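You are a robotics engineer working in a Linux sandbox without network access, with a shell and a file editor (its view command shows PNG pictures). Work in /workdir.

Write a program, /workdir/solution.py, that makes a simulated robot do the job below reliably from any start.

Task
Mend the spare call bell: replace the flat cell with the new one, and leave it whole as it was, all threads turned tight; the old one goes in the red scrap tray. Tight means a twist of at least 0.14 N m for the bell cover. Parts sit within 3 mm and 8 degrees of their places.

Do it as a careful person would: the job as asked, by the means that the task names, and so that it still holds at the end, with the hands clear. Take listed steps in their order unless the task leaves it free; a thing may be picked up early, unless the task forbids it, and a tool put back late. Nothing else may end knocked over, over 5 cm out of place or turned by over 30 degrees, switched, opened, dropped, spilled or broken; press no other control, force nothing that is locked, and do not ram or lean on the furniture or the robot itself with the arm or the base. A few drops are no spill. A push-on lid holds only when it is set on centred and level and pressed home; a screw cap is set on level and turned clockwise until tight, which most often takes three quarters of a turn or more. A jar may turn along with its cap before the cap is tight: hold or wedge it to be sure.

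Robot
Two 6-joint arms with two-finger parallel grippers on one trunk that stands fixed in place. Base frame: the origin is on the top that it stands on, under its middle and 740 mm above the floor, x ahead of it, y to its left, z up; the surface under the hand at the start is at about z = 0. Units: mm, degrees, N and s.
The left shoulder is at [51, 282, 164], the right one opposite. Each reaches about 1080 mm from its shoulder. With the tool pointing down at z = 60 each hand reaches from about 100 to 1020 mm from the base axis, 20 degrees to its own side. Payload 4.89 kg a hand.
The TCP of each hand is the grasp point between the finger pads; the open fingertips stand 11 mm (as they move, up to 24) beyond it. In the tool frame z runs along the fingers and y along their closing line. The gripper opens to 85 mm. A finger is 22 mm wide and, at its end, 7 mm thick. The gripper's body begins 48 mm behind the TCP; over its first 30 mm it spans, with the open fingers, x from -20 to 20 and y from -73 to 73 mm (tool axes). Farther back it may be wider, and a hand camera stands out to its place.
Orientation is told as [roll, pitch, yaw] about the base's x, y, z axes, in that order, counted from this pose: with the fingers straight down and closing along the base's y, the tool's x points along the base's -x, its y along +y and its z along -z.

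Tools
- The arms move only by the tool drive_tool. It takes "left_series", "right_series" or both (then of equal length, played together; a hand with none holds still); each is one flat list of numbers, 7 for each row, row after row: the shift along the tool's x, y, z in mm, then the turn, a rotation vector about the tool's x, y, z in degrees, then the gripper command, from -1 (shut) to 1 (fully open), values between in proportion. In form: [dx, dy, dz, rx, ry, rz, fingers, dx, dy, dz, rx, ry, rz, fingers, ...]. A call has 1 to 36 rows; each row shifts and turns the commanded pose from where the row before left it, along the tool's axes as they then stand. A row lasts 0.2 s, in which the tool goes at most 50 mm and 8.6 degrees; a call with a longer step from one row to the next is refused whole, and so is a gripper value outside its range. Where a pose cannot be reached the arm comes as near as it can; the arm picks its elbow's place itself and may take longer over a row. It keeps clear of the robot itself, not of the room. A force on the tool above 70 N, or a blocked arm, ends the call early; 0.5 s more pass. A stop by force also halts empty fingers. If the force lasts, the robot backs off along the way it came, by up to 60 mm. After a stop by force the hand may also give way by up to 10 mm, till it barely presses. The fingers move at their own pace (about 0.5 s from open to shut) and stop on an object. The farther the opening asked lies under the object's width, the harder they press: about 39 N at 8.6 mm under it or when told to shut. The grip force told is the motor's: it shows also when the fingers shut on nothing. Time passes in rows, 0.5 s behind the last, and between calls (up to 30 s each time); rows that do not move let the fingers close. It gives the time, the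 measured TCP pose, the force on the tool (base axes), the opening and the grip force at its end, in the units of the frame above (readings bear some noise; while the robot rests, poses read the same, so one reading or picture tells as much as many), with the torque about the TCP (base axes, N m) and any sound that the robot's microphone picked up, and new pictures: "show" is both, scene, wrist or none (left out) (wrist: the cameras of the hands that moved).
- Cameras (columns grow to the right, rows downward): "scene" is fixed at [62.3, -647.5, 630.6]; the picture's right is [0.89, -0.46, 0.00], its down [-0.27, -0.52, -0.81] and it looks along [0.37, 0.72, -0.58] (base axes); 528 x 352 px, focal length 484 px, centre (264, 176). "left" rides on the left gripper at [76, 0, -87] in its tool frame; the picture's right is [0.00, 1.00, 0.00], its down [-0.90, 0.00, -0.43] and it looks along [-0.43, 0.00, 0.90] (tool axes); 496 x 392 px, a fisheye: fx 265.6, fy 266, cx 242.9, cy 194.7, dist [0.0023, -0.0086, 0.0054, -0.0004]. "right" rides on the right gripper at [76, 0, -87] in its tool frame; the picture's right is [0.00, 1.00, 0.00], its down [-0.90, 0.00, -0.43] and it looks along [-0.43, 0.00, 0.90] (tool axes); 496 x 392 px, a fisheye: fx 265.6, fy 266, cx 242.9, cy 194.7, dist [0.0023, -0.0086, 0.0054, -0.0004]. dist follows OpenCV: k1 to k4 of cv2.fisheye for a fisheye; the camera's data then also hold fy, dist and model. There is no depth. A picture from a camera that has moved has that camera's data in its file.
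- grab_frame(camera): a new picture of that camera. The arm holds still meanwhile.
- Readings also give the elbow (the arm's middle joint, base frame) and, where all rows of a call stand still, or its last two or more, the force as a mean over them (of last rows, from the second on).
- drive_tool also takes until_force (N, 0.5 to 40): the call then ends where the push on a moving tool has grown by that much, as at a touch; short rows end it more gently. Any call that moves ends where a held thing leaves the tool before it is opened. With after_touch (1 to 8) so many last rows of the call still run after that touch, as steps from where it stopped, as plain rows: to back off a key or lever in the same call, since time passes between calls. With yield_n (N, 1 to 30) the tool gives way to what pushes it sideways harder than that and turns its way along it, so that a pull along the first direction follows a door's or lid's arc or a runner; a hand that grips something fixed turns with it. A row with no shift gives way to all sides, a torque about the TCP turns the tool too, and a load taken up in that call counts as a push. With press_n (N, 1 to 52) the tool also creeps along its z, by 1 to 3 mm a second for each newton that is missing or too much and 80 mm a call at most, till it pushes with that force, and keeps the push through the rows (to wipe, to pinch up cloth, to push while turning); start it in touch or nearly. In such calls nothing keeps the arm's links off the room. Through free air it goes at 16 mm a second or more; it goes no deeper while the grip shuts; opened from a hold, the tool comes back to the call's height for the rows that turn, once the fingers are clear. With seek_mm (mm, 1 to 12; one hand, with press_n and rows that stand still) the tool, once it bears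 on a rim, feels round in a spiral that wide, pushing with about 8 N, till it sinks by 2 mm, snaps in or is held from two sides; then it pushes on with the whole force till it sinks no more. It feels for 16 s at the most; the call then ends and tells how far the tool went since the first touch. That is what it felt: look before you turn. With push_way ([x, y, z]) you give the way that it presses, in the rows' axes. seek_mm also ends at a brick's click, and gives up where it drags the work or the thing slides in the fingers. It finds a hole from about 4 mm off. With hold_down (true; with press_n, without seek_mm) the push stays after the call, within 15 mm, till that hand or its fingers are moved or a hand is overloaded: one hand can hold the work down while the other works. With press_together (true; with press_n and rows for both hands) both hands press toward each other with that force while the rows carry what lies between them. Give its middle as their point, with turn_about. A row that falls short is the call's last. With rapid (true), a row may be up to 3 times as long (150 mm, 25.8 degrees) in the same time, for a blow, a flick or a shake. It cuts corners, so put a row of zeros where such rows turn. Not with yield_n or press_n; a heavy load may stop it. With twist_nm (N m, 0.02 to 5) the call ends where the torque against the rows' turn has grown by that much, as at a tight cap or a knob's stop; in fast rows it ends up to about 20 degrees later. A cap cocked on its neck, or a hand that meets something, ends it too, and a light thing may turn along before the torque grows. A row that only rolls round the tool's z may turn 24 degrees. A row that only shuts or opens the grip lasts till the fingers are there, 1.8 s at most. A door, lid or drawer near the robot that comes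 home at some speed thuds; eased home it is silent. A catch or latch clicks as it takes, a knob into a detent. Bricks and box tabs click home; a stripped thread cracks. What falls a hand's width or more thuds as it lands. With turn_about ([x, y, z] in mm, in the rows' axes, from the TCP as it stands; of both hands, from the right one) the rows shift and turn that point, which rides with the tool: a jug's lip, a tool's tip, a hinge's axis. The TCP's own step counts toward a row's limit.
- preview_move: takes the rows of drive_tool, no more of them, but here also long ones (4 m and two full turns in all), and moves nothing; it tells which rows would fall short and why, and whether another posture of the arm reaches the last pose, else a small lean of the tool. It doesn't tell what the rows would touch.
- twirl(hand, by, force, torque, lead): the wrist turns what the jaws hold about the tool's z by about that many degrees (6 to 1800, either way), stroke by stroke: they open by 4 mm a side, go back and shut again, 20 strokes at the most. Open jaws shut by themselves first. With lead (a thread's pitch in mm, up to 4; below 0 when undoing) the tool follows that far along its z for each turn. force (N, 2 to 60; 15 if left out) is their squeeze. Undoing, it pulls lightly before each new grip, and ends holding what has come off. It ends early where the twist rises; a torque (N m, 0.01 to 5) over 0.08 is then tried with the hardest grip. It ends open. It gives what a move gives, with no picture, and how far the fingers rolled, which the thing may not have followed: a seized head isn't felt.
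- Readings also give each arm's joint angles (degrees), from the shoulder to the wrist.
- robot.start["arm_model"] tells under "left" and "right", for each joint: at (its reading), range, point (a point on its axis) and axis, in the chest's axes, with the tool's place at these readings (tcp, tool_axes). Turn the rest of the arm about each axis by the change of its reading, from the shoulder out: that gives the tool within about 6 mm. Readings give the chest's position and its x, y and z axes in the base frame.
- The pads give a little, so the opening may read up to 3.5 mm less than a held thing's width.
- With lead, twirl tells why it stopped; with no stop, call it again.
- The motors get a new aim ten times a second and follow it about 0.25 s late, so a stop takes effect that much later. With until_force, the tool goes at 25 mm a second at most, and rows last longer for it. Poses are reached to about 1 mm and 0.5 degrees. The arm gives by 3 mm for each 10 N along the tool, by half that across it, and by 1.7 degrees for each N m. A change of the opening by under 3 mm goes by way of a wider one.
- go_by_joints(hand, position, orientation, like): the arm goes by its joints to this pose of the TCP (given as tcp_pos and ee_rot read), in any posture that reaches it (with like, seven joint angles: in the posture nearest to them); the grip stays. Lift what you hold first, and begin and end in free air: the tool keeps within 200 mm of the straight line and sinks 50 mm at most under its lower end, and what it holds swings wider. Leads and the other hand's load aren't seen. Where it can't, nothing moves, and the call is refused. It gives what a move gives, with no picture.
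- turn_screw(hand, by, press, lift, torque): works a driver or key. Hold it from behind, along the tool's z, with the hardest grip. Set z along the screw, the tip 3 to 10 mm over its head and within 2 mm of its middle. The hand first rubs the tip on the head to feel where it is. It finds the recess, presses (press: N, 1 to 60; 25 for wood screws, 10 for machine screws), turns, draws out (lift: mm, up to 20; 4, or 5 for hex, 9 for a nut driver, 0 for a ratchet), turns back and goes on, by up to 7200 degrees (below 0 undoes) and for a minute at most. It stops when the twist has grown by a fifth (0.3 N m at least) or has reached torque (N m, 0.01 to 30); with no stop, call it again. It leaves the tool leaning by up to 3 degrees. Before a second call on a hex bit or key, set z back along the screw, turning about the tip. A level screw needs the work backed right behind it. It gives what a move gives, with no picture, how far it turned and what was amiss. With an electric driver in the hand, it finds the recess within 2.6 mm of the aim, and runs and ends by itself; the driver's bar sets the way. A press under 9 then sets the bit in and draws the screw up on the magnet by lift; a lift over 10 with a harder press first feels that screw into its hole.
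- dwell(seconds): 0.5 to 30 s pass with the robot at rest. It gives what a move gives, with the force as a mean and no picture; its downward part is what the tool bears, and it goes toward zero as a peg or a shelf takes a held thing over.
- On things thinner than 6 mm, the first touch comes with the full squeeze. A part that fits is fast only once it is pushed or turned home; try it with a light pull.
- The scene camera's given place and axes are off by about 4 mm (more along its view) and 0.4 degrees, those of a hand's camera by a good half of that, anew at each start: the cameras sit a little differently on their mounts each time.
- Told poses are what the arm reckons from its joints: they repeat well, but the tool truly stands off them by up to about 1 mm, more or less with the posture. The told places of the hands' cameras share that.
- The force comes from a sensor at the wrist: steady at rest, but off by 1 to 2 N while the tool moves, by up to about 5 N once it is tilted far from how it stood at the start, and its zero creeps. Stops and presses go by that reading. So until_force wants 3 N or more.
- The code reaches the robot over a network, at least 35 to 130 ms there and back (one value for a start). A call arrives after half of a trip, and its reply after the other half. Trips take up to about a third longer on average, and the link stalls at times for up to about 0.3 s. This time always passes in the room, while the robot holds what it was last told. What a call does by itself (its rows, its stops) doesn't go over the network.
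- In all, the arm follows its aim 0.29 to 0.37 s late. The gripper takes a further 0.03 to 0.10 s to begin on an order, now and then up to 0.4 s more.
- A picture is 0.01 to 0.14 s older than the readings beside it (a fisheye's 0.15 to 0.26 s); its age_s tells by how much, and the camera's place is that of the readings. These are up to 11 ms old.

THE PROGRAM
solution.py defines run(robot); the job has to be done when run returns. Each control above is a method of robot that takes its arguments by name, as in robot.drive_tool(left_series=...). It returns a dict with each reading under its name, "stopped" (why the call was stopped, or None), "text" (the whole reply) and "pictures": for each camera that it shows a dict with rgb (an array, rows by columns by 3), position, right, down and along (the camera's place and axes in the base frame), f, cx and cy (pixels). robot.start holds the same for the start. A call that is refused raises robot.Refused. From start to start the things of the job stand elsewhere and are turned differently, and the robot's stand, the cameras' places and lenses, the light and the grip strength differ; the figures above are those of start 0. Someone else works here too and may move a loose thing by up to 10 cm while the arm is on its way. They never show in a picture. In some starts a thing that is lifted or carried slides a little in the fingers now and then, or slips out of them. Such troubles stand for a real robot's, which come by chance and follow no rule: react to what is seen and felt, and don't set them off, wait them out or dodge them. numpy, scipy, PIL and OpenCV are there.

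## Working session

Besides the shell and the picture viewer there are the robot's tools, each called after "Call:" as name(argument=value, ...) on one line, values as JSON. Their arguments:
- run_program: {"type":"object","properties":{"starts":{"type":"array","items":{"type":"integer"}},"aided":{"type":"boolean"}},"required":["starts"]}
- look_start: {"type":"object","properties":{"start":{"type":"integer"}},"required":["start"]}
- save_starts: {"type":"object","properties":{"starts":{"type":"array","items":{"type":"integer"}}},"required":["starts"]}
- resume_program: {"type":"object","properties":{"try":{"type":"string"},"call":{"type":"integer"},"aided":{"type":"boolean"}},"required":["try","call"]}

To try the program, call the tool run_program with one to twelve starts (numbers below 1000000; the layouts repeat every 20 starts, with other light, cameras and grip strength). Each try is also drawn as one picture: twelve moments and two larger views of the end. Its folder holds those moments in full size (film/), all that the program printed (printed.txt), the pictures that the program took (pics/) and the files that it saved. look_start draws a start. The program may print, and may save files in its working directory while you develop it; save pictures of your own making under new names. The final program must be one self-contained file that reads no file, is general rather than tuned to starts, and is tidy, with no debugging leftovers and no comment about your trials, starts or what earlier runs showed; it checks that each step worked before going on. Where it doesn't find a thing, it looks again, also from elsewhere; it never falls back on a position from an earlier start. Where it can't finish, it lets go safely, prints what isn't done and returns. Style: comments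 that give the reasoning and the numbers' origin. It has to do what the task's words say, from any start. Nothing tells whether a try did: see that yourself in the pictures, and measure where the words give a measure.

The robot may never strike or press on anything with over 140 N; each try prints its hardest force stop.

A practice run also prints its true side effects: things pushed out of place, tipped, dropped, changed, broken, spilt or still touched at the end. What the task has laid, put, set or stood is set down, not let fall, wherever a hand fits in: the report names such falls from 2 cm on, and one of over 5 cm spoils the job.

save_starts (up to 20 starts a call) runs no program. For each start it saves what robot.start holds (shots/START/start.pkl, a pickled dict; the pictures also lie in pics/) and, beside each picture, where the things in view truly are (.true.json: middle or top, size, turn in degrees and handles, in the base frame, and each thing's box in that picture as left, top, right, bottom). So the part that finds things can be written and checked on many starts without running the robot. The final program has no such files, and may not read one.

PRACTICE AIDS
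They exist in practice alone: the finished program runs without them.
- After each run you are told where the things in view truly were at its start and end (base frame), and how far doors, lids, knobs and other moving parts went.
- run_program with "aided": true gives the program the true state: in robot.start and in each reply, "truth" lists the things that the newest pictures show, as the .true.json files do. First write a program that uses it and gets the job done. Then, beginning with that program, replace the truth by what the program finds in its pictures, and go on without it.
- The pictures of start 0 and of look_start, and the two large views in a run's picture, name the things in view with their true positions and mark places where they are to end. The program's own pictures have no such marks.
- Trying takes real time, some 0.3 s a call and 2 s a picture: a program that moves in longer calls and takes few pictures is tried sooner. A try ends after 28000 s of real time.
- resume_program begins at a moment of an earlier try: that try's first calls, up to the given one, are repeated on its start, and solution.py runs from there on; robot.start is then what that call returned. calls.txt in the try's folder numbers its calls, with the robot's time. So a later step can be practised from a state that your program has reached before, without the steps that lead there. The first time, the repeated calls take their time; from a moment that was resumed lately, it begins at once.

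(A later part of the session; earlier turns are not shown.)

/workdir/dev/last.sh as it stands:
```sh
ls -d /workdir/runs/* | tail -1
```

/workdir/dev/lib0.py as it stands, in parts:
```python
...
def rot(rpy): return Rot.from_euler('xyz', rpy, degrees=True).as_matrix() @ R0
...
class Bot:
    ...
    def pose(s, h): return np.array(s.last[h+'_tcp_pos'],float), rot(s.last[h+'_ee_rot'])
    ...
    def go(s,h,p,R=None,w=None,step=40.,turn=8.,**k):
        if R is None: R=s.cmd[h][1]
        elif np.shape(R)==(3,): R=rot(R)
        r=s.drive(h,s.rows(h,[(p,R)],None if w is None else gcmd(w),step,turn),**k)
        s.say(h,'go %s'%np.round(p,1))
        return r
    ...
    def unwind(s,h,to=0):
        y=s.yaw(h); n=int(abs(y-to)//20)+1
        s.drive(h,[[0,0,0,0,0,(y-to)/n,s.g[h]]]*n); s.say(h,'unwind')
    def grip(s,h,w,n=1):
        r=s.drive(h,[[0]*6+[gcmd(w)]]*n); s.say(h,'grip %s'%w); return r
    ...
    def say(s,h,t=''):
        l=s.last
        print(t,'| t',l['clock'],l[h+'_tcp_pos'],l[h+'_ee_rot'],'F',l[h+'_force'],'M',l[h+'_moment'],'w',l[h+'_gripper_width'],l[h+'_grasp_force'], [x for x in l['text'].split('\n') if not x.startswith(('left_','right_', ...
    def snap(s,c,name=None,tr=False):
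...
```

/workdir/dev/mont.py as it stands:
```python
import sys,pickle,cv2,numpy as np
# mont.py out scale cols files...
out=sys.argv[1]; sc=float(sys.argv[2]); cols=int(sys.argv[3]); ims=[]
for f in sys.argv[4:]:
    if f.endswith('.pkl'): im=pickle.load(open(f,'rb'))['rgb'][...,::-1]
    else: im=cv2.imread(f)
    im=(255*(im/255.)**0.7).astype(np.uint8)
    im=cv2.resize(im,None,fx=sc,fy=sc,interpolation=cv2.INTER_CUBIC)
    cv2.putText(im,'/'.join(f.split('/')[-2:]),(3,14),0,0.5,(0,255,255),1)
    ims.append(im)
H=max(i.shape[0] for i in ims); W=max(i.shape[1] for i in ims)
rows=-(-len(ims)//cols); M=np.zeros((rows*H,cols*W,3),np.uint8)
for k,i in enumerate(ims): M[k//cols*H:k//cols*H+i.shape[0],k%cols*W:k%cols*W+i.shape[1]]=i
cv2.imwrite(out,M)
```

View /workdir/m1.png

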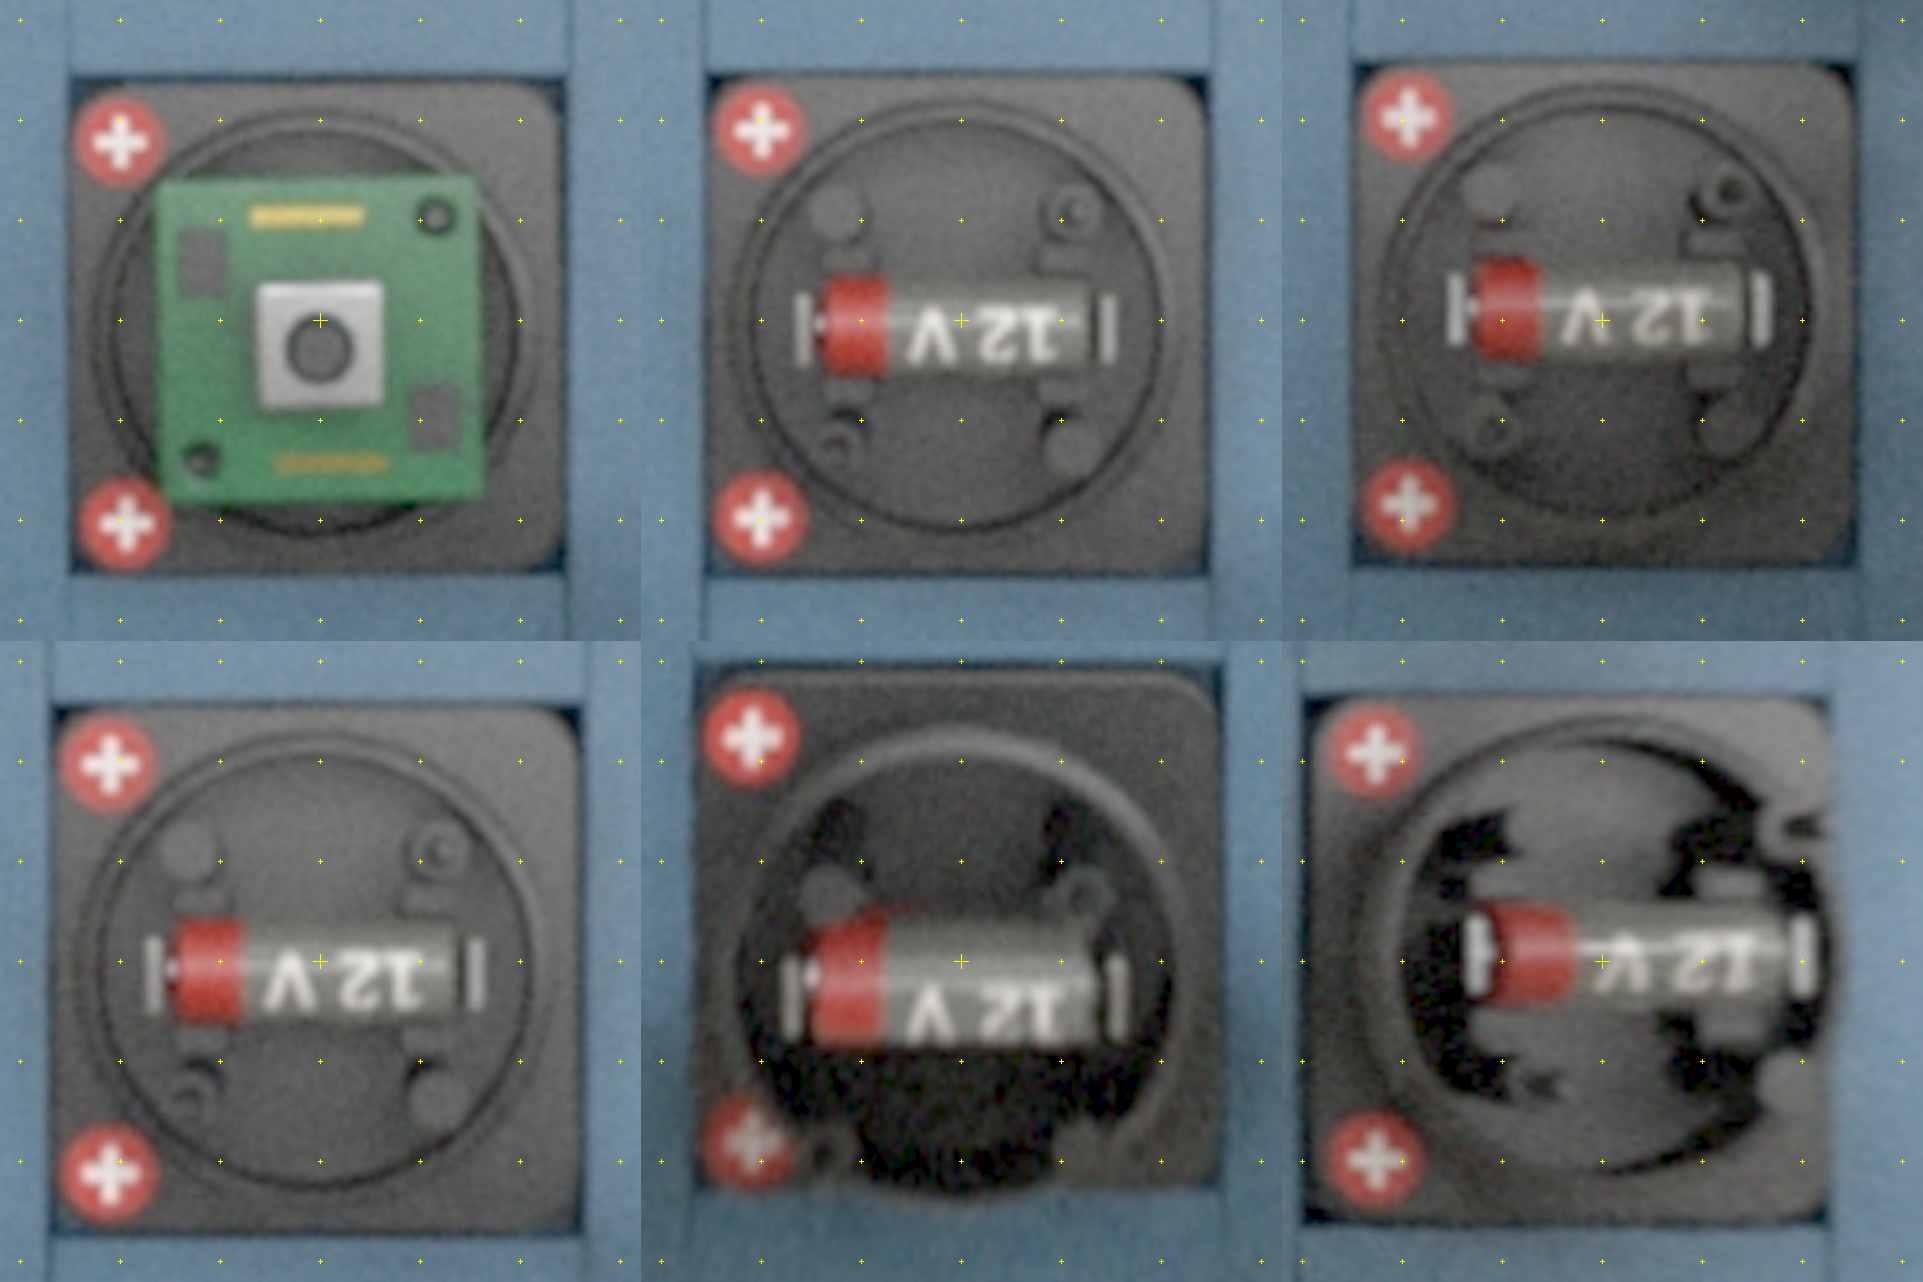

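```bash
cd /workdir && tail -2 runs/007_start0/calls.txt; cat >> dev/lib0.py <<'EOF'
def tilted(yaw,t):
    # lean about the closing line (tool y); t>0 swings the camera up over the work
    return rot([0,t,yaw])
def tipd(w): return float(np.interp(w,[0,12,20,28,35,45,57,65,85],[24.3,24.6,24.5,23.8,23.1,22.1,19.8,17.8,11.1]))
def fine(b,h,p,R,n=2):
    p=np.array(p,float)
    for i in range(n):
        q,Q=b.pose(h); e=p-q
        if np.abs(e).max()<0.25: break
        b.go(h,b.cmd[h][0]+e*0.8)
EOF
cat > dev/e1.py <<'EOF'
def run(robot):
    b=Bot(robot)
    h='right'
    b.say(h,'start')
    b.grip(h,13)
    for w,dy in [(13,0),(13,4),(20,0)]:
        b.go(h,[255,dy,65],[0,0,90],w=w)
        b.go(h,[255,dy,44],[0,0,90],step=1.5,until_force=3)
        print('   tip z',b.pose(h)[0][2]-tipd(w))
        b.snap(h,'p%d_%d'%(w,dy),1)
        b.go(h,[255,dy,70],[0,0,90])
    for t in (40,-40):
        R=tilted(90,t); w=14
        sg=np.sign(t)
        c=R@np.array([sg*11,0,tipd(w)]); 
        if c[2]>(R@np.array([-sg*11,0,tipd(w)]))[2]: c=R@np.array([-sg*11,0,tipd(w)])
        print('corner',c)
        b.go(h,np.array([255,0,55])-c,R,w=w)
        b.go(h,np.array([255,0,38])-c,R)
        b.go(h,np.array([255,0,19])-c,R,step=1.5,until_force=3)
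        print('   corner at',b.pose(h)[0]+c)
        b.snap(h,'t%d'%t,1)
        b.go(h,np.array([255,0,55])-c,R)
EOF
cat dev/lib0.py dev/e1.py > solution.py
```

```text
72 148.0 s grab_frame
73 149.4 s drive_tool
```

Call:
resume_program(try="007_start0", call=73, aided=true)

```text
start 0: the program ran to its end; ended at 175 s after 23 calls; force stops 0; side effects: none; picture: runs/008_start0/film.png
truly, at the start (base frame, mm): bell key middle [255.0, 0.0, 49.0], turned -90.0 degrees; new cell middle [297.0, -100.0, 5.0], turned -45.0 degrees; bell cover middle [255.0, 0.0, 34.0], turned -90.0 degrees; red scrap tray top [235.0, 200.0, 4.0], turned -90.0 degrees; bell leaflet middle [502.0, -70.0, 133.0], turned -71.0 degrees; scrap tray middle [235.0, 200.0, 15.0], turned -90.0 degrees
truly, at the end (base frame, mm): switch board middle [172.0, 108.0, 7.0], turned -84.0 degrees; bell key middle [160.0, 40.0, 7.0], turned -87.0 degrees; new cell middle [297.0, -100.0, 5.0], turned -45.0 degrees; bell cover middle [161.0, -61.0, 14.0], turned 90.0 degrees; flat cell middle [254.0, -1.0, 25.0], turned -90.0 degrees; red scrap tray top [235.0, 200.0, 4.0], turned -90.0 degrees; bell foot middle [254.0, 0.0, 24.0], turned -90.0 degrees; cell rest middle [235.0, -160.0, 5.0], turned -90.0 degrees; scrap tray middle [235.0, 200.0, 15.0], turned -90.0 degrees; bell leaflet middle [502.0, -70.0, 133.0], turned -71.0 degrees
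 [0.0, 15.0]}
   T t40 {'name': 'bell key', 'centre': [160.0, 40.0, 7.0], 'size': [35.0, 33.0, 14.0], 'yaw': -87.0, 'tilt': 0, 'foot_top_z': [0.0, 14.0]}
   T t40 {'name': 'new cell', 'centre': [297.0, -100.0, 5.0], 'size': [28.0, 10.0, 10.0], 'yaw': -45.0, 'tilt': 0, 'foot_top_z': [0.0, 10.0]}
   T t40 {'name': 'bell cover', 'centre': [161.0, -61.0, 14.0], 'size': [57.0, 57.0, 28.0], 'yaw': 90.0, 'tilt': 0, 'foot_top_z': [0.0, 28.0]}
   T t40 {'name': 'flat cell', 'centre': [255.0, -1.0, 25.0], 'size': [28.0, 10.0, 10.0], 'yaw': -90.0, 'tilt': 0, 'foot_top_z': [20.0, 30.0]}
   T t40 {'name': 'bell foot', 'centre': [255.0, -1.0, 24.0], 'size': [56.0, 56.0, 24.0], 'yaw': -90.0, 'tilt': 0, 'foot_top_z': [12.0, 36.0]}
go [255.    7.4  80.9] | t 167.8 [255.2, 6.5, 81.2] [0.0, 40.2, 90.2] F [1.1, 0.5, 0.4] M [0.05, 0.18, -0.08] w 14.1 0.1 []
corner [ 2.87131430e-15  7.37001663e+00 -2.58962059e+01]
go [255.   -7.4  80.9] | t 170.5 [254.9, -7.1, 81.7] [-0.3, -39.6, 90.2] F [0.1, 0.7, -0.5] M [-0.09, -0.05, -0.03] w 14.1 0.1 []
go [255.   -7.4  63.9] | t 171.3 [254.8, -7.9, 64.5] [-0.1, -39.6, 90.1] F [0.2, 1.2, 0.0] M [-0.2, -0.02, -0.03] w 14.1 0.0 []
go [255.   -7.4  44.9] | t 174.3 [255.1, -7.9, 51.3] [-0.1, -39.6, 90.1] F [-0.2, 0.8, 0.2] M [-0.15, -0.06, -0.06] w 14.1 0.0 ["stopped in row 12 (right hand): the force on the tool changed by as much as was asked; the commanded pose now lies on the row's line, as far along as the tool got"]
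   corner at [255.1         -0.52998337  25.4037941 ]
   T t-40 {'name': 'switch board', 'centre': [172.0, 108.0, 7.0], 'size': [33.0, 33.0, 15.0], 'yaw': -84.0, 'tilt': 0, 'foot_top_z': [0.0, 15.0]}
   T t-40 {'name': 'bell key', 'centre': [160.0, 40.0, 7.0], 'size': [35.0, 33.0, 14.0], 'yaw': -87.0, 'tilt': 0, 'foot_top_z': [0.0, 14.0]}
   T t-40 {'name': 'new cell', 'centre': [297.0, -100.0, 5.0], 'size': [28.0, 10.0, 10.0], 'yaw': -45.0, 'tilt': 0, 'foot_top_z': [0.0, 10.0]}
   T t-40 {'name': 'bell cover', 'centre': [161.0, -61.0, 14.0], 'size': [57.0, 57.0, 28.0], 'yaw': 90.0, 'tilt': 0, 'foot_top_z': [0.0, 28.0]}
   T t-40 {'name': 'flat cell', 'centre': [254.0, -1.0, 25.0], 'size': [28.0, 10.0, 10.0], 'yaw': -90.0, 'tilt': 0, 'foot_top_z': [20.0, 30.0]}
   T t-40 {'name': 'bell foot', 'centre': [254.0, 0.0, 24.0], 'size': [56.0, 56.0, 24.0], 'yaw': -90.0, 'tilt': 0, 'foot_top_z': [12.0, 36.0]}
go [255.   -7.4  80.9] | t 175.2 [255.1, -7.8, 81.2] [0.2, -40.3, 89.9] F [0.8, 0.7, -1.1] M [-0.03, 0.03, 0.03] w 14.1 0.1 []
```

```bash
cd /workdir && F=$(sh dev/last.sh); echo $F; grep -v "new cell\|switch board\|bell key\|bell cover" $F/printed.txt | cut -c1-220| head -60; python3 dev/mont.py m1.png 1.4 3 $F/*.pkl
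```

```text
/workdir/runs/008_start0
start | t 149.4 [255.4, 0.2, 80.9] [-0.1, -0.2, 90.1] F [0.3, -0.4, -0.7] M [0.07, 0.03, -0.01] w 85.1 0.1 []
grip 13 | t 150.7 [255.6, 0.3, 80.9] [-0.3, -0.1, 90.1] F [-0.4, 0.1, -0.4] M [-0.03, -0.07, 0.01] w 12.8 0.1 []
go [255   0  65] | t 151.5 [255.1, -0.7, 64.9] [-0.2, 0.0, 90.1] F [0.2, -0.3, 0.1] M [0.04, 0.01, 0.01] w 12.8 0.1 []
go [255   0  44] | t 153.2 [255.4, -0.4, 60.0] [-0.2, 0.0, 90.1] F [-0.3, 1.1, 0.4] M [-0.08, -0.07, 0.01] w 12.8 0.0 ["stopped in row 6 (right hand): the force on the tool changed by as much as was asked; the commanded 
   tip z 35.412499999999994
   T p13_0 {'name': 'flat cell', 'centre': [254.0, -1.0, 25.0], 'size': [28.0, 10.0, 10.0], 'yaw': -90.0, 'tilt': 0, 'foot_top_z': [20.0, 30.0]}
   T p13_0 {'name': 'bell foot', 'centre': [254.0, -1.0, 24.0], 'size': [56.0, 56.0, 24.0], 'yaw': -90.0, 'tilt': 0, 'foot_top_z': [12.0, 36.0]}
go [255   0  70] | t 154.2 [254.1, 0.0, 70.2] [-0.2, 0.0, 90.1] F [0.1, -0.3, -1.1] M [0.02, 0.0, -0.01] w 12.8 0.0 []
go [255   4  65] | t 155.0 [254.5, 3.9, 65.0] [-0.2, 0.1, 90.1] F [0.0, 0.2, -0.5] M [-0.05, -0.02, 0.01] w 12.8 0.2 []
go [255   4  44] | t 156.8 [255.1, 4.6, 60.2] [-0.2, 0.0, 90.1] F [-0.4, -0.1, 1.0] M [0.02, -0.04, 0.0] w 12.8 0.1 ["stopped in row 6 (right hand): the force on the tool changed by as much as was asked; the commanded po
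   tip z 35.6125
   T p13_4 {'name': 'flat cell', 'centre': [254.0, -1.0, 25.0], 'size': [28.0, 10.0, 10.0], 'yaw': -90.0, 'tilt': 0, 'foot_top_z': [20.0, 30.0]}
   T p13_4 {'name': 'bell foot', 'centre': [254.0, -1.0, 24.0], 'size': [56.0, 56.0, 24.0], 'yaw': -90.0, 'tilt': 0, 'foot_top_z': [12.0, 36.0]}
go [255   4  70] | t 157.7 [254.4, 3.2, 69.6] [0.4, 0.2, 89.6] F [0.2, 0.6, -0.4] M [-0.09, 0.03, 0.0] w 12.8 0.1 []
go [255   0  65] | t 159.1 [254.7, -0.7, 65.0] [0.5, 0.2, 90.1] F [0.3, 0.8, 0.0] M [-0.11, 0.07, 0.01] w 20.0 0.0 []
go [255   0  44] | t 160.7 [254.7, -0.7, 60.2] [0.5, 0.2, 90.1] F [-0.2, -0.1, 0.5] M [0.0, -0.06, 0.01] w 20.0 0.1 ["stopped in row 5 (right hand): the force on the tool changed by as much as was asked; the commanded po
   tip z 35.7
   T p20_0 {'name': 'flat cell', 'centre': [254.0, -1.0, 25.0], 'size': [28.0, 10.0, 10.0], 'yaw': -90.0, 'tilt': 0, 'foot_top_z': [20.0, 30.0]}
   T p20_0 {'name': 'bell foot', 'centre': [254.0, -1.0, 24.0], 'size': [56.0, 56.0, 24.0], 'yaw': -90.0, 'tilt': 0, 'foot_top_z': [12.0, 36.0]}
go [255   0  70] | t 161.6 [255.0, 0.3, 69.6] [-0.2, 0.0, 89.5] F [-0.1, 0.8, -0.4] M [-0.09, -0.04, 0.01] w 20.0 0.1 []
corner [-2.87131430e-15 -7.37001663e+00 -2.58962059e+01]
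go [255.    7.4  80.9] | t 163.3 [254.9, 7.9, 81.0] [-0.5, 39.6, 89.4] F [1.0, 0.5, 1.1] M [0.09, 0.13, -0.04] w 14.1 0.1 []
go [255.    7.4  63.9] | t 164.1 [254.7, 7.9, 63.9] [-0.3, 39.8, 89.5] F [1.4, -0.1, 0.7] M [0.13, 0.22, -0.07] w 14.1 0.1 []
go [255.    7.4  44.9] | t 166.9 [254.6, 8.0, 51.2] [-0.3, 39.8, 89.5] F [0.8, 0.4, 1.5] M [0.18, 0.16, -0.04] w 14.1 0.1 ["stopped in row 11 (right hand): the force on the tool changed by as much as was asked; the comma
   corner at [254.6          0.62998337  25.3037941 ]
   T t40 {'name': 'flat cell', 'centre': [255.0, -1.0, 25.0], 'size': [28.0, 10.0, 10.0], 'yaw': -90.0, 'tilt': 0, 'foot_top_z': [20.0, 30.0]}
   T t40 {'name': 'bell foot', 'centre': [255.0, -1.0, 24.0], 'size': [56.0, 56.0, 24.0], 'yaw': -90.0, 'tilt': 0, 'foot_top_z': [12.0, 36.0]}
go [255.    7.4  80.9] | t 167.8 [255.2, 6.5, 81.2] [0.0, 40.2, 90.2] F [1.1, 0.5, 0.4] M [0.05, 0.18, -0.08] w 14.1 0.1 []
corner [ 2.87131430e-15  7.37001663e+00 -2.58962059e+01]
go [255.   -7.4  80.9] | t 170.5 [254.9, -7.1, 81.7] [-0.3, -39.6, 90.2] F [0.1, 0.7, -0.5] M [-0.09, -0.05, -0.03] w 14.1 0.1 []
go [255.   -7.4  63.9] | t 171.3 [254.8, -7.9, 64.5] [-0.1, -39.6, 90.1] F [0.2, 1.2, 0.0] M [-0.2, -0.02, -0.03] w 14.1 0.0 []
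go [255.   -7.4  44.9] | t 174.3 [255.1, -7.9, 51.3] [-0.1, -39.6, 90.1] F [-0.2, 0.8, 0.2] M [-0.15, -0.06, -0.06] w 14.1 0.0 ["stopped in row 12 (right hand): the force on the tool changed by as much as was asked; the 
   corner at [255.1         -0.52998337  25.4037941 ]
   T t-40 {'name': 'flat cell', 'centre': [254.0, -1.0, 25.0], 'size': [28.0, 10.0, 10.0], 'yaw': -90.0, 'tilt': 0, 'foot_top_z': [20.0, 30.0]}
   T t-40 {'name': 'bell foot', 'centre': [254.0, 0.0, 24.0], 'size': [56.0, 56.0, 24.0], 'yaw': -90.0, 'tilt': 0, 'foot_top_z': [12.0, 36.0]}
go [255.   -7.4  80.9] | t 175.2 [255.1, -7.8, 81.2] [0.2, -40.3, 89.9] F [0.8, 0.7, -1.1] M [-0.03, 0.03, 0.03] w 14.1 0.1 []
```

View /workdir/m1.png

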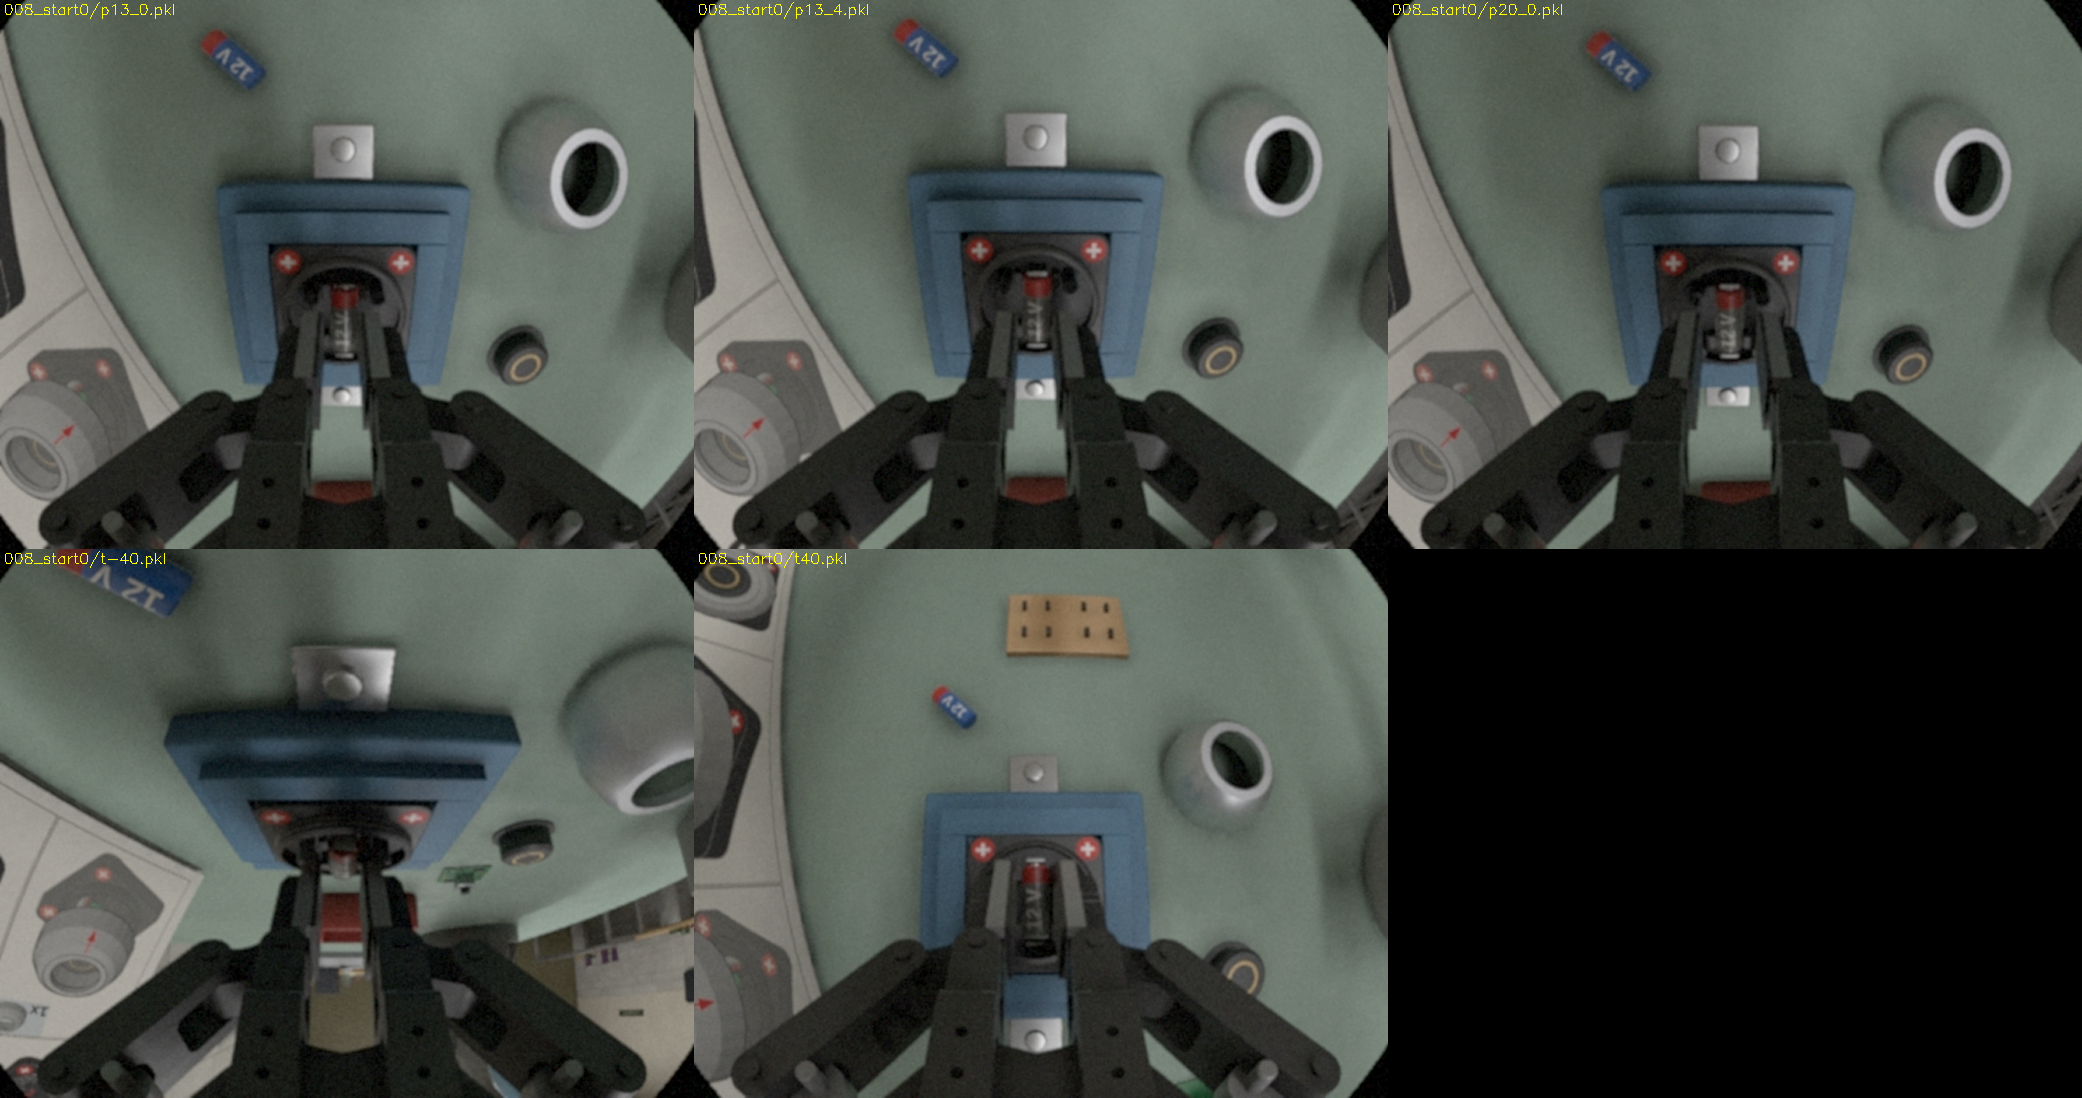

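```bash
cd /workdir && cat > dev/e1.py <<'EOF'
def tr(b,h,name):
    r=b.r.grab_frame(camera=h)
    d=dict(r['pictures'][h]); d['reading']={k:v for k,v in b.last.items() if k!='pictures'}; d['truth']=r['truth']; pickle.dump(d,open(name+'.pkl','wb'))
    print('   T',name,[(t['name'],t['centre'],t['yaw'],t['tilt']) for t in r['truth'] if t['name'] in('flat cell','bell foot')])
def run(robot):
    b=Bot(robot)
    h='right'
    b.say(h,'start')
    b.grip(h,14)
    b.unwind(h,-90)
    w=14
    for psi in (0,8,-8,15,-15,25,-25):
        R=tilted(-90+psi,45)
        c=R@np.array([-11,0,tipd(w)])
        b.go(h,np.array([255,0,45])-c,R,w=w)
        b.go(h,np.array([255,0,30])-c,R)
        fine(b,h,np.array([255,0,30])-c,R)
        b.go(h,b.cmd[h][0]-[0,0,12],R,step=1.5,until_force=3)
        print('  psi',psi,' corner at',b.pose(h)[0]+c)
        tr(b,h,'t%d'%psi)
        b.go(h,np.array([255,0,45])-c,R)
EOF
cat dev/lib0.py dev/e1.py > solution.py
```

```text
(no output)
```

Call:
resume_program(try="007_start0", call=73, aided=true)

```text
start 0: the program ran to its end; ended at 198 s after 50 calls; force stops 0; side effects: none; picture: runs/009_start0/film.png
truly, at the start (base frame, mm): bell key middle [255.0, 0.0, 49.0], turned -90.0 degrees; new cell middle [297.0, -100.0, 5.0], turned -45.0 degrees; bell cover middle [255.0, 0.0, 34.0], turned -90.0 degrees; red scrap tray top [235.0, 200.0, 4.0], turned -90.0 degrees; bell leaflet middle [502.0, -70.0, 133.0], turned -71.0 degrees; scrap tray middle [235.0, 200.0, 15.0], turned -90.0 degrees
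truly, at the end (base frame, mm): switch board middle [172.0, 108.0, 7.0], turned -84.0 degrees; bell key middle [160.0, 40.0, 7.0], turned -87.0 degrees; new cell middle [297.0, -100.0, 5.0], turned -45.0 degrees; bell cover middle [161.0, -61.0, 14.0], turned 90.0 degrees; flat cell middle [254.0, -1.0, 25.0], turned -90.0 degrees; red scrap tray top [235.0, 200.0, 4.0], turned -90.0 degrees; bell foot middle [254.0, -1.0, 24.0], turned -90.0 degrees; cell rest middle [235.0, -160.0, 5.0], turned -90.0 degrees; scrap tray middle [235.0, 200.0, 15.0], turned -90.0 degrees; bell leaflet middle [502.0, -70.0, 133.0], turned -71.0 degrees
e tool changed by as much as was asked; the commanded pose now lies on the row's line, as far along as the tool got"]
  psi -15  corner at [255.08439743   0.97189743  26.14467626]
   T t-15 [('flat cell', [254.0, -1.0, 25.0], -90.0, 0), ('bell foot', [254.0, -1.0, 24.0], -90.0, 0)]
go [252.5  -9.3  70.2] | t 185.5 [252.5, -9.8, 69.4] [0.2, 44.6, -105.2] F [0.1, 0.7, -1.8] M [0.04, -0.07, -0.07] w 14.1 0.0 []
go [259.1  -8.7  70.2] | t 187.3 [258.6, -9.2, 70.2] [-0.3, 44.7, -65.5] F [0.0, 1.4, -0.4] M [-0.19, -0.03, 0.05] w 14.1 0.1 []
go [259.1  -8.7  55.2] | t 188.1 [258.8, -8.9, 55.2] [-0.4, 44.7, -65.5] F [-0.1, 1.5, 0.7] M [-0.32, -0.06, 0.02] w 14.1 0.0 []
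go [259.3  -8.5  55.1] | t 189.0 [258.9, -8.9, 55.3] [-0.3, 44.7, -65.5] F [-0.1, 1.4, 0.9] M [-0.34, -0.05, 0.01] w 14.1 0.1 []
go [259.3  -8.5  43.1] | t 190.5 [259.1, -9.0, 51.1] [-0.3, 44.7, -65.5] F [0.8, 1.2, 0.6] M [-0.29, -0.02, 0.06] w 14.1 0.0 ["stopped in row 5 (right hand): the force on the tool changed by as much as was asked; the commanded pose now lies on the row's line, as far along as the tool got"]
  psi 25  corner at [255.04329806  -0.30037461  25.94467626]
   T t25 [('flat cell', [254.0, -1.0, 25.0], -90.0, 0), ('bell foot', [254.0, 0.0, 24.0], -90.0, 0)]
go [259.1  -8.7  70.2] | t 191.4 [259.0, -8.8, 69.9] [0.3, 44.9, -65.2] F [-0.6, 1.3, -0.5] M [-0.2, -0.06, -0.04] w 14.1 0.0 []
go [250.9  -8.7  70.2] | t 193.4 [251.2, -8.7, 70.0] [-0.3, 44.9, -115.2] F [1.1, 1.1, -1.5] M [0.03, -0.02, 0.0] w 14.1 0.2 []
go [250.9  -8.7  55.2] | t 194.2 [251.3, -8.6, 55.4] [-0.2, 44.9, -115.0] F [0.1, 1.2, -0.6] M [-0.08, -0.06, -0.06] w 14.1 0.1 []
go [250.7  -8.8  55. ] | t 195.1 [251.3, -8.6, 55.3] [-0.2, 44.9, -115.0] F [-0.1, 1.0, -1.0] M [-0.02, -0.09, -0.08] w 14.1 0.2 []
go [250.4  -8.9  54.8] | t 195.9 [251.3, -8.6, 55.4] [-0.2, 44.9, -115.0] F [0.0, 0.9, -1.2] M [-0.01, -0.09, -0.06] w 14.1 0.0 []
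go [250.4  -8.9  42.8] | t 197.3 [251.0, -8.9, 52.6] [-0.2, 44.9, -115.0] F [0.3, 1.4, -1.0] M [0.02, -0.07, -0.03] w 14.1 0.0 ["stopped in row 4 (right hand): the force on the tool changed by as much as was asked; the commanded pose now lies on the row's line, as far along as the tool got"]
  psi -25  corner at [ 2.55056702e+02 -2.00374614e-01  2.74446763e+01]
   T t-25 [('flat cell', [254.0, -1.0, 25.0], -90.0, 0), ('bell foot', [254.0, -1.0, 24.0], -90.0, 0)]
go [250.9  -8.7  70.2] | t 198.2 [250.3, -8.8, 69.9] [0.5, 45.4, -115.0] F [0.1, 1.7, -1.6] M [-0.03, -0.13, -0.11] w 14.1 0.0 []
```

```bash
cd /workdir && F=$(sh dev/last.sh); echo $F; grep  "psi\|  T \|stopped\|SHORT" $F/printed.txt | cut -c1-170| head -60; python3 dev/mont.py m1.png 1.2 3 $F/*.pkl
```

```text
/workdir/runs/009_start0
go [254.8  -9.6  43. ] | t 159.5 [254.7, -9.4, 49.5] [0.1, 44.7, -89.6] F [0.2, 0.5, 0.6] M [-0.06, -0.03, -0.04] w 14.1 0.0 ["stopped in row 6 (right hand): the force on
  psi 0  corner at [2.54700000e+02 1.98974555e-01 2.43446763e+01]
   T t0 [('flat cell', [254.0, -1.0, 25.0], -90.0, 0), ('bell foot', [254.0, 0.0, 24.0], -90.0, 0)]
go [256.6  -9.3  43.4] | t 165.6 [257.0, -9.7, 49.2] [0.4, 45.1, -82.1] F [0.2, 1.2, 0.3] M [-0.25, -0.03, 0.01] w 14.1 0.0 ["stopped in row 6 (right hand): the force on 
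  psi 8  corner at [ 2.55664081e+02 -1.94442006e-01  2.40446763e+01]
   T t8 [('flat cell', [254.0, -1.0, 25.0], -90.0, 0), ('bell foot', [254.0, -1.0, 24.0], -90.0, 0)]
go [253.8  -9.4  42.4] | t 171.6 [253.4, -9.2, 50.7] [-0.4, 45.2, -98.1] F [0.4, 1.2, -0.2] M [-0.07, -0.07, -0.07] w 14.1 0.0 ["stopped in row 5 (right hand): the force 
  psi -8  corner at [254.73591905   0.30555799  25.54467626]
   T t-8 [('flat cell', [254.0, -1.0, 25.0], -90.0, 0), ('bell foot', [254.0, -1.0, 24.0], -90.0, 0)]
go [257.2  -9.1  43.5] | t 177.9 [257.8, -9.6, 50.4] [0.2, 44.8, -74.9] F [0.3, 1.9, 0.3] M [-0.26, -0.02, 0.04] w 14.1 0.1 ["stopped in row 5 (right hand): the force on 
  psi 15  corner at [255.31560257  -0.32810257  25.24467626]
   T t15 [('flat cell', [254.0, -1.0, 25.0], -90.0, 0), ('bell foot', [254.0, -1.0, 24.0], -90.0, 0)]
go [253.   -9.2  43.2] | t 184.5 [252.6, -8.3, 51.3] [-0.3, 45.2, -105.0] F [0.6, 1.4, -0.5] M [0.01, -0.05, -0.04] w 13.6 0.1 ["stopped in row 5 (right hand): the force 
  psi -15  corner at [255.08439743   0.97189743  26.14467626]
   T t-15 [('flat cell', [254.0, -1.0, 25.0], -90.0, 0), ('bell foot', [254.0, -1.0, 24.0], -90.0, 0)]
go [259.3  -8.5  43.1] | t 190.5 [259.1, -9.0, 51.1] [-0.3, 44.7, -65.5] F [0.8, 1.2, 0.6] M [-0.29, -0.02, 0.06] w 14.1 0.0 ["stopped in row 5 (right hand): the force on
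  psi 25  corner at [255.04329806  -0.30037461  25.94467626]
   T t25 [('flat cell', [254.0, -1.0, 25.0], -90.0, 0), ('bell foot', [254.0, 0.0, 24.0], -90.0, 0)]
go [250.4  -8.9  42.8] | t 197.3 [251.0, -8.9, 52.6] [-0.2, 44.9, -115.0] F [0.3, 1.4, -1.0] M [0.02, -0.07, -0.03] w 14.1 0.0 ["stopped in row 4 (right hand): the force 
  psi -25  corner at [ 2.55056702e+02 -2.00374614e-01  2.74446763e+01]
   T t-25 [('flat cell', [254.0, -1.0, 25.0], -90.0, 0), ('bell foot', [254.0, -1.0, 24.0], -90.0, 0)]
```

View /workdir/m1.png

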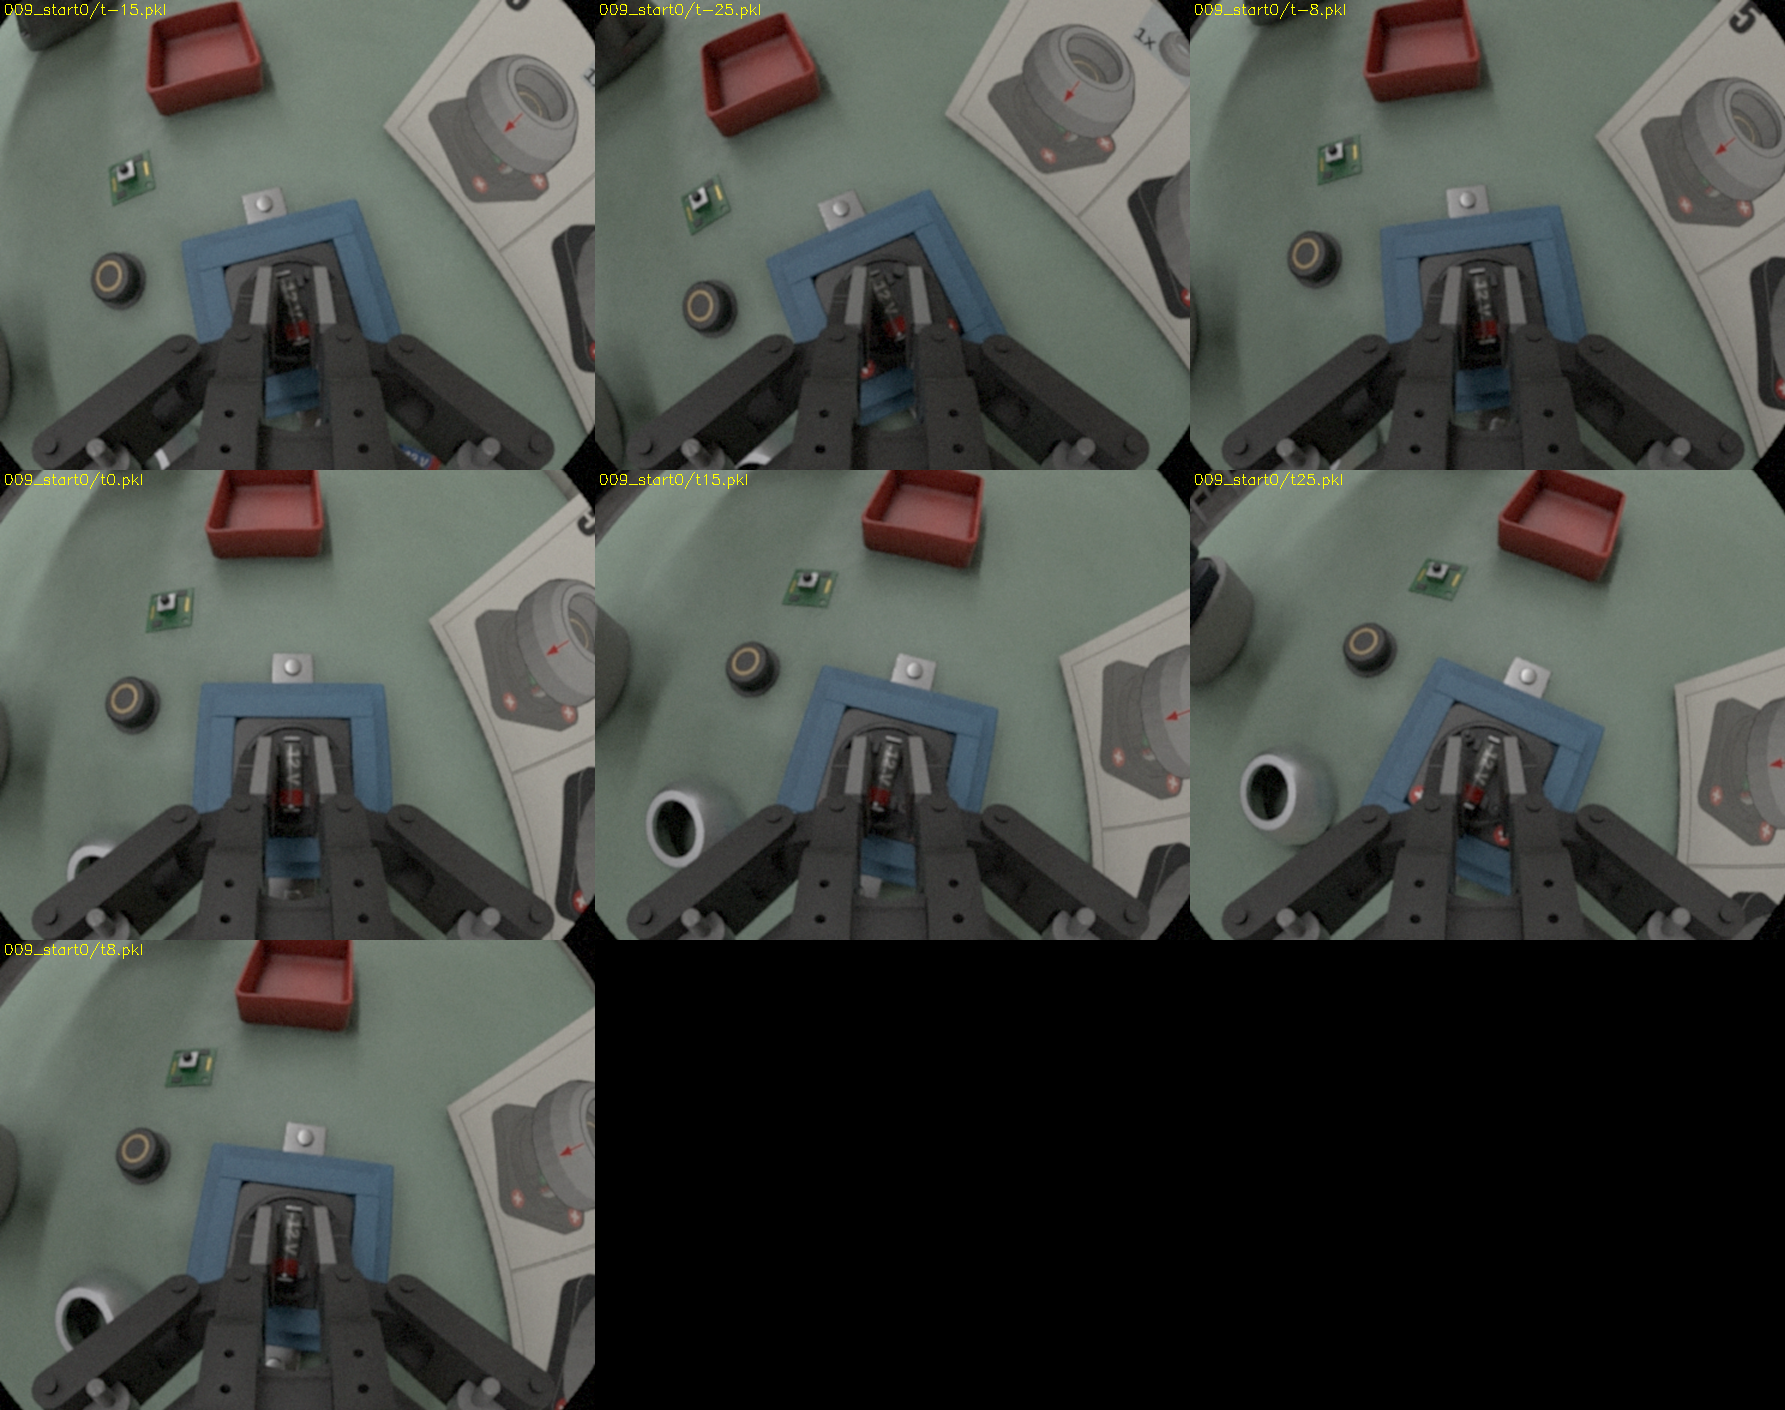

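```bash
cd /workdir && sed -n 74,82p runs/009_start0/calls.txt; cat >> dev/lib0.py <<'EOF'
def tr(b,h,name,names=('flat cell','bell foot')):
    r=b.r.grab_frame(camera=h)
    d=dict(r['pictures'][h]); d['reading']={k:v for k,v in b.last.items() if k!='pictures'}; d['truth']=r['truth']; pickle.dump(d,open(name+'.pkl','wb'))
    print('   T',name,[(t['name'],t['centre'],t['yaw'],t['tilt']) for t in r['truth'] if t['name'] in names])
    return {t['name']:t for t in r['truth']}
EOF
cat > dev/e1.py <<'EOF'
def run(robot):
    b=Bot(robot)
    h='right'
    b.say(h,'start')
    b.grip(h,14)
    b.unwind(h,-90)
    w=14
    R=tilted(-90,45)
    c=R@np.array([-11,0,tipd(w)])
    b.go(h,np.array([255,0,45])-c,R,w=w)
    b.go(h,np.array([255,0,30])-c,R)
    fine(b,h,np.array([255,0,30])-c,R)
    b.go(h,b.cmd[h][0]-[0,0,12],R,step=1.5,until_force=3)
    print('  corner at',b.pose(h)[0]+c)
    tr(b,h,'t0')
    b.grip(h,5)
    tr(b,h,'t1')
    b.go(h,b.cmd[h][0]+[0,0,4],R,step=1)
    tr(b,h,'t2')
    b.go(h,b.cmd[h][0]+[0,0,20],R,step=3)
    tr(b,h,'t3')
    b.go(h,np.array([235,200,65])-c,R)
    tr(b,h,'t4')
    b.go(h,np.array([235,205,20])-c,R,step=10)
    b.go(h,np.array([235,205,2])-c,R,step=1.5,until_force=3)
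    tr(b,h,'t5')
    b.grip(h,18)
    b.go(h,np.array([235,205,65])-c,R,step=10)
    tr(b,h,'t6')
    b.go(h,[280,0,100],[0,0,0],w=85)
    b.go(h,[280,0,45],[0,25,0],w=85); tr(b,h,'t7')
    b.go(h,[255,0,45],[0,0,0],w=85); tr(b,h,'t8')
    b.go(h,[255,0,80],[0,0,0],w=85)
EOF
cat dev/lib0.py dev/e1.py > solution.py
```

```text
74 150.7 s drive_tool
75 153.3 s drive_tool
76 155.2 s drive_tool
77 156.0 s drive_tool
78 156.8 s drive_tool
79 157.7 s drive_tool
80 159.5 s drive_tool
81 159.6 s grab_frame
82 160.4 s drive_tool
```

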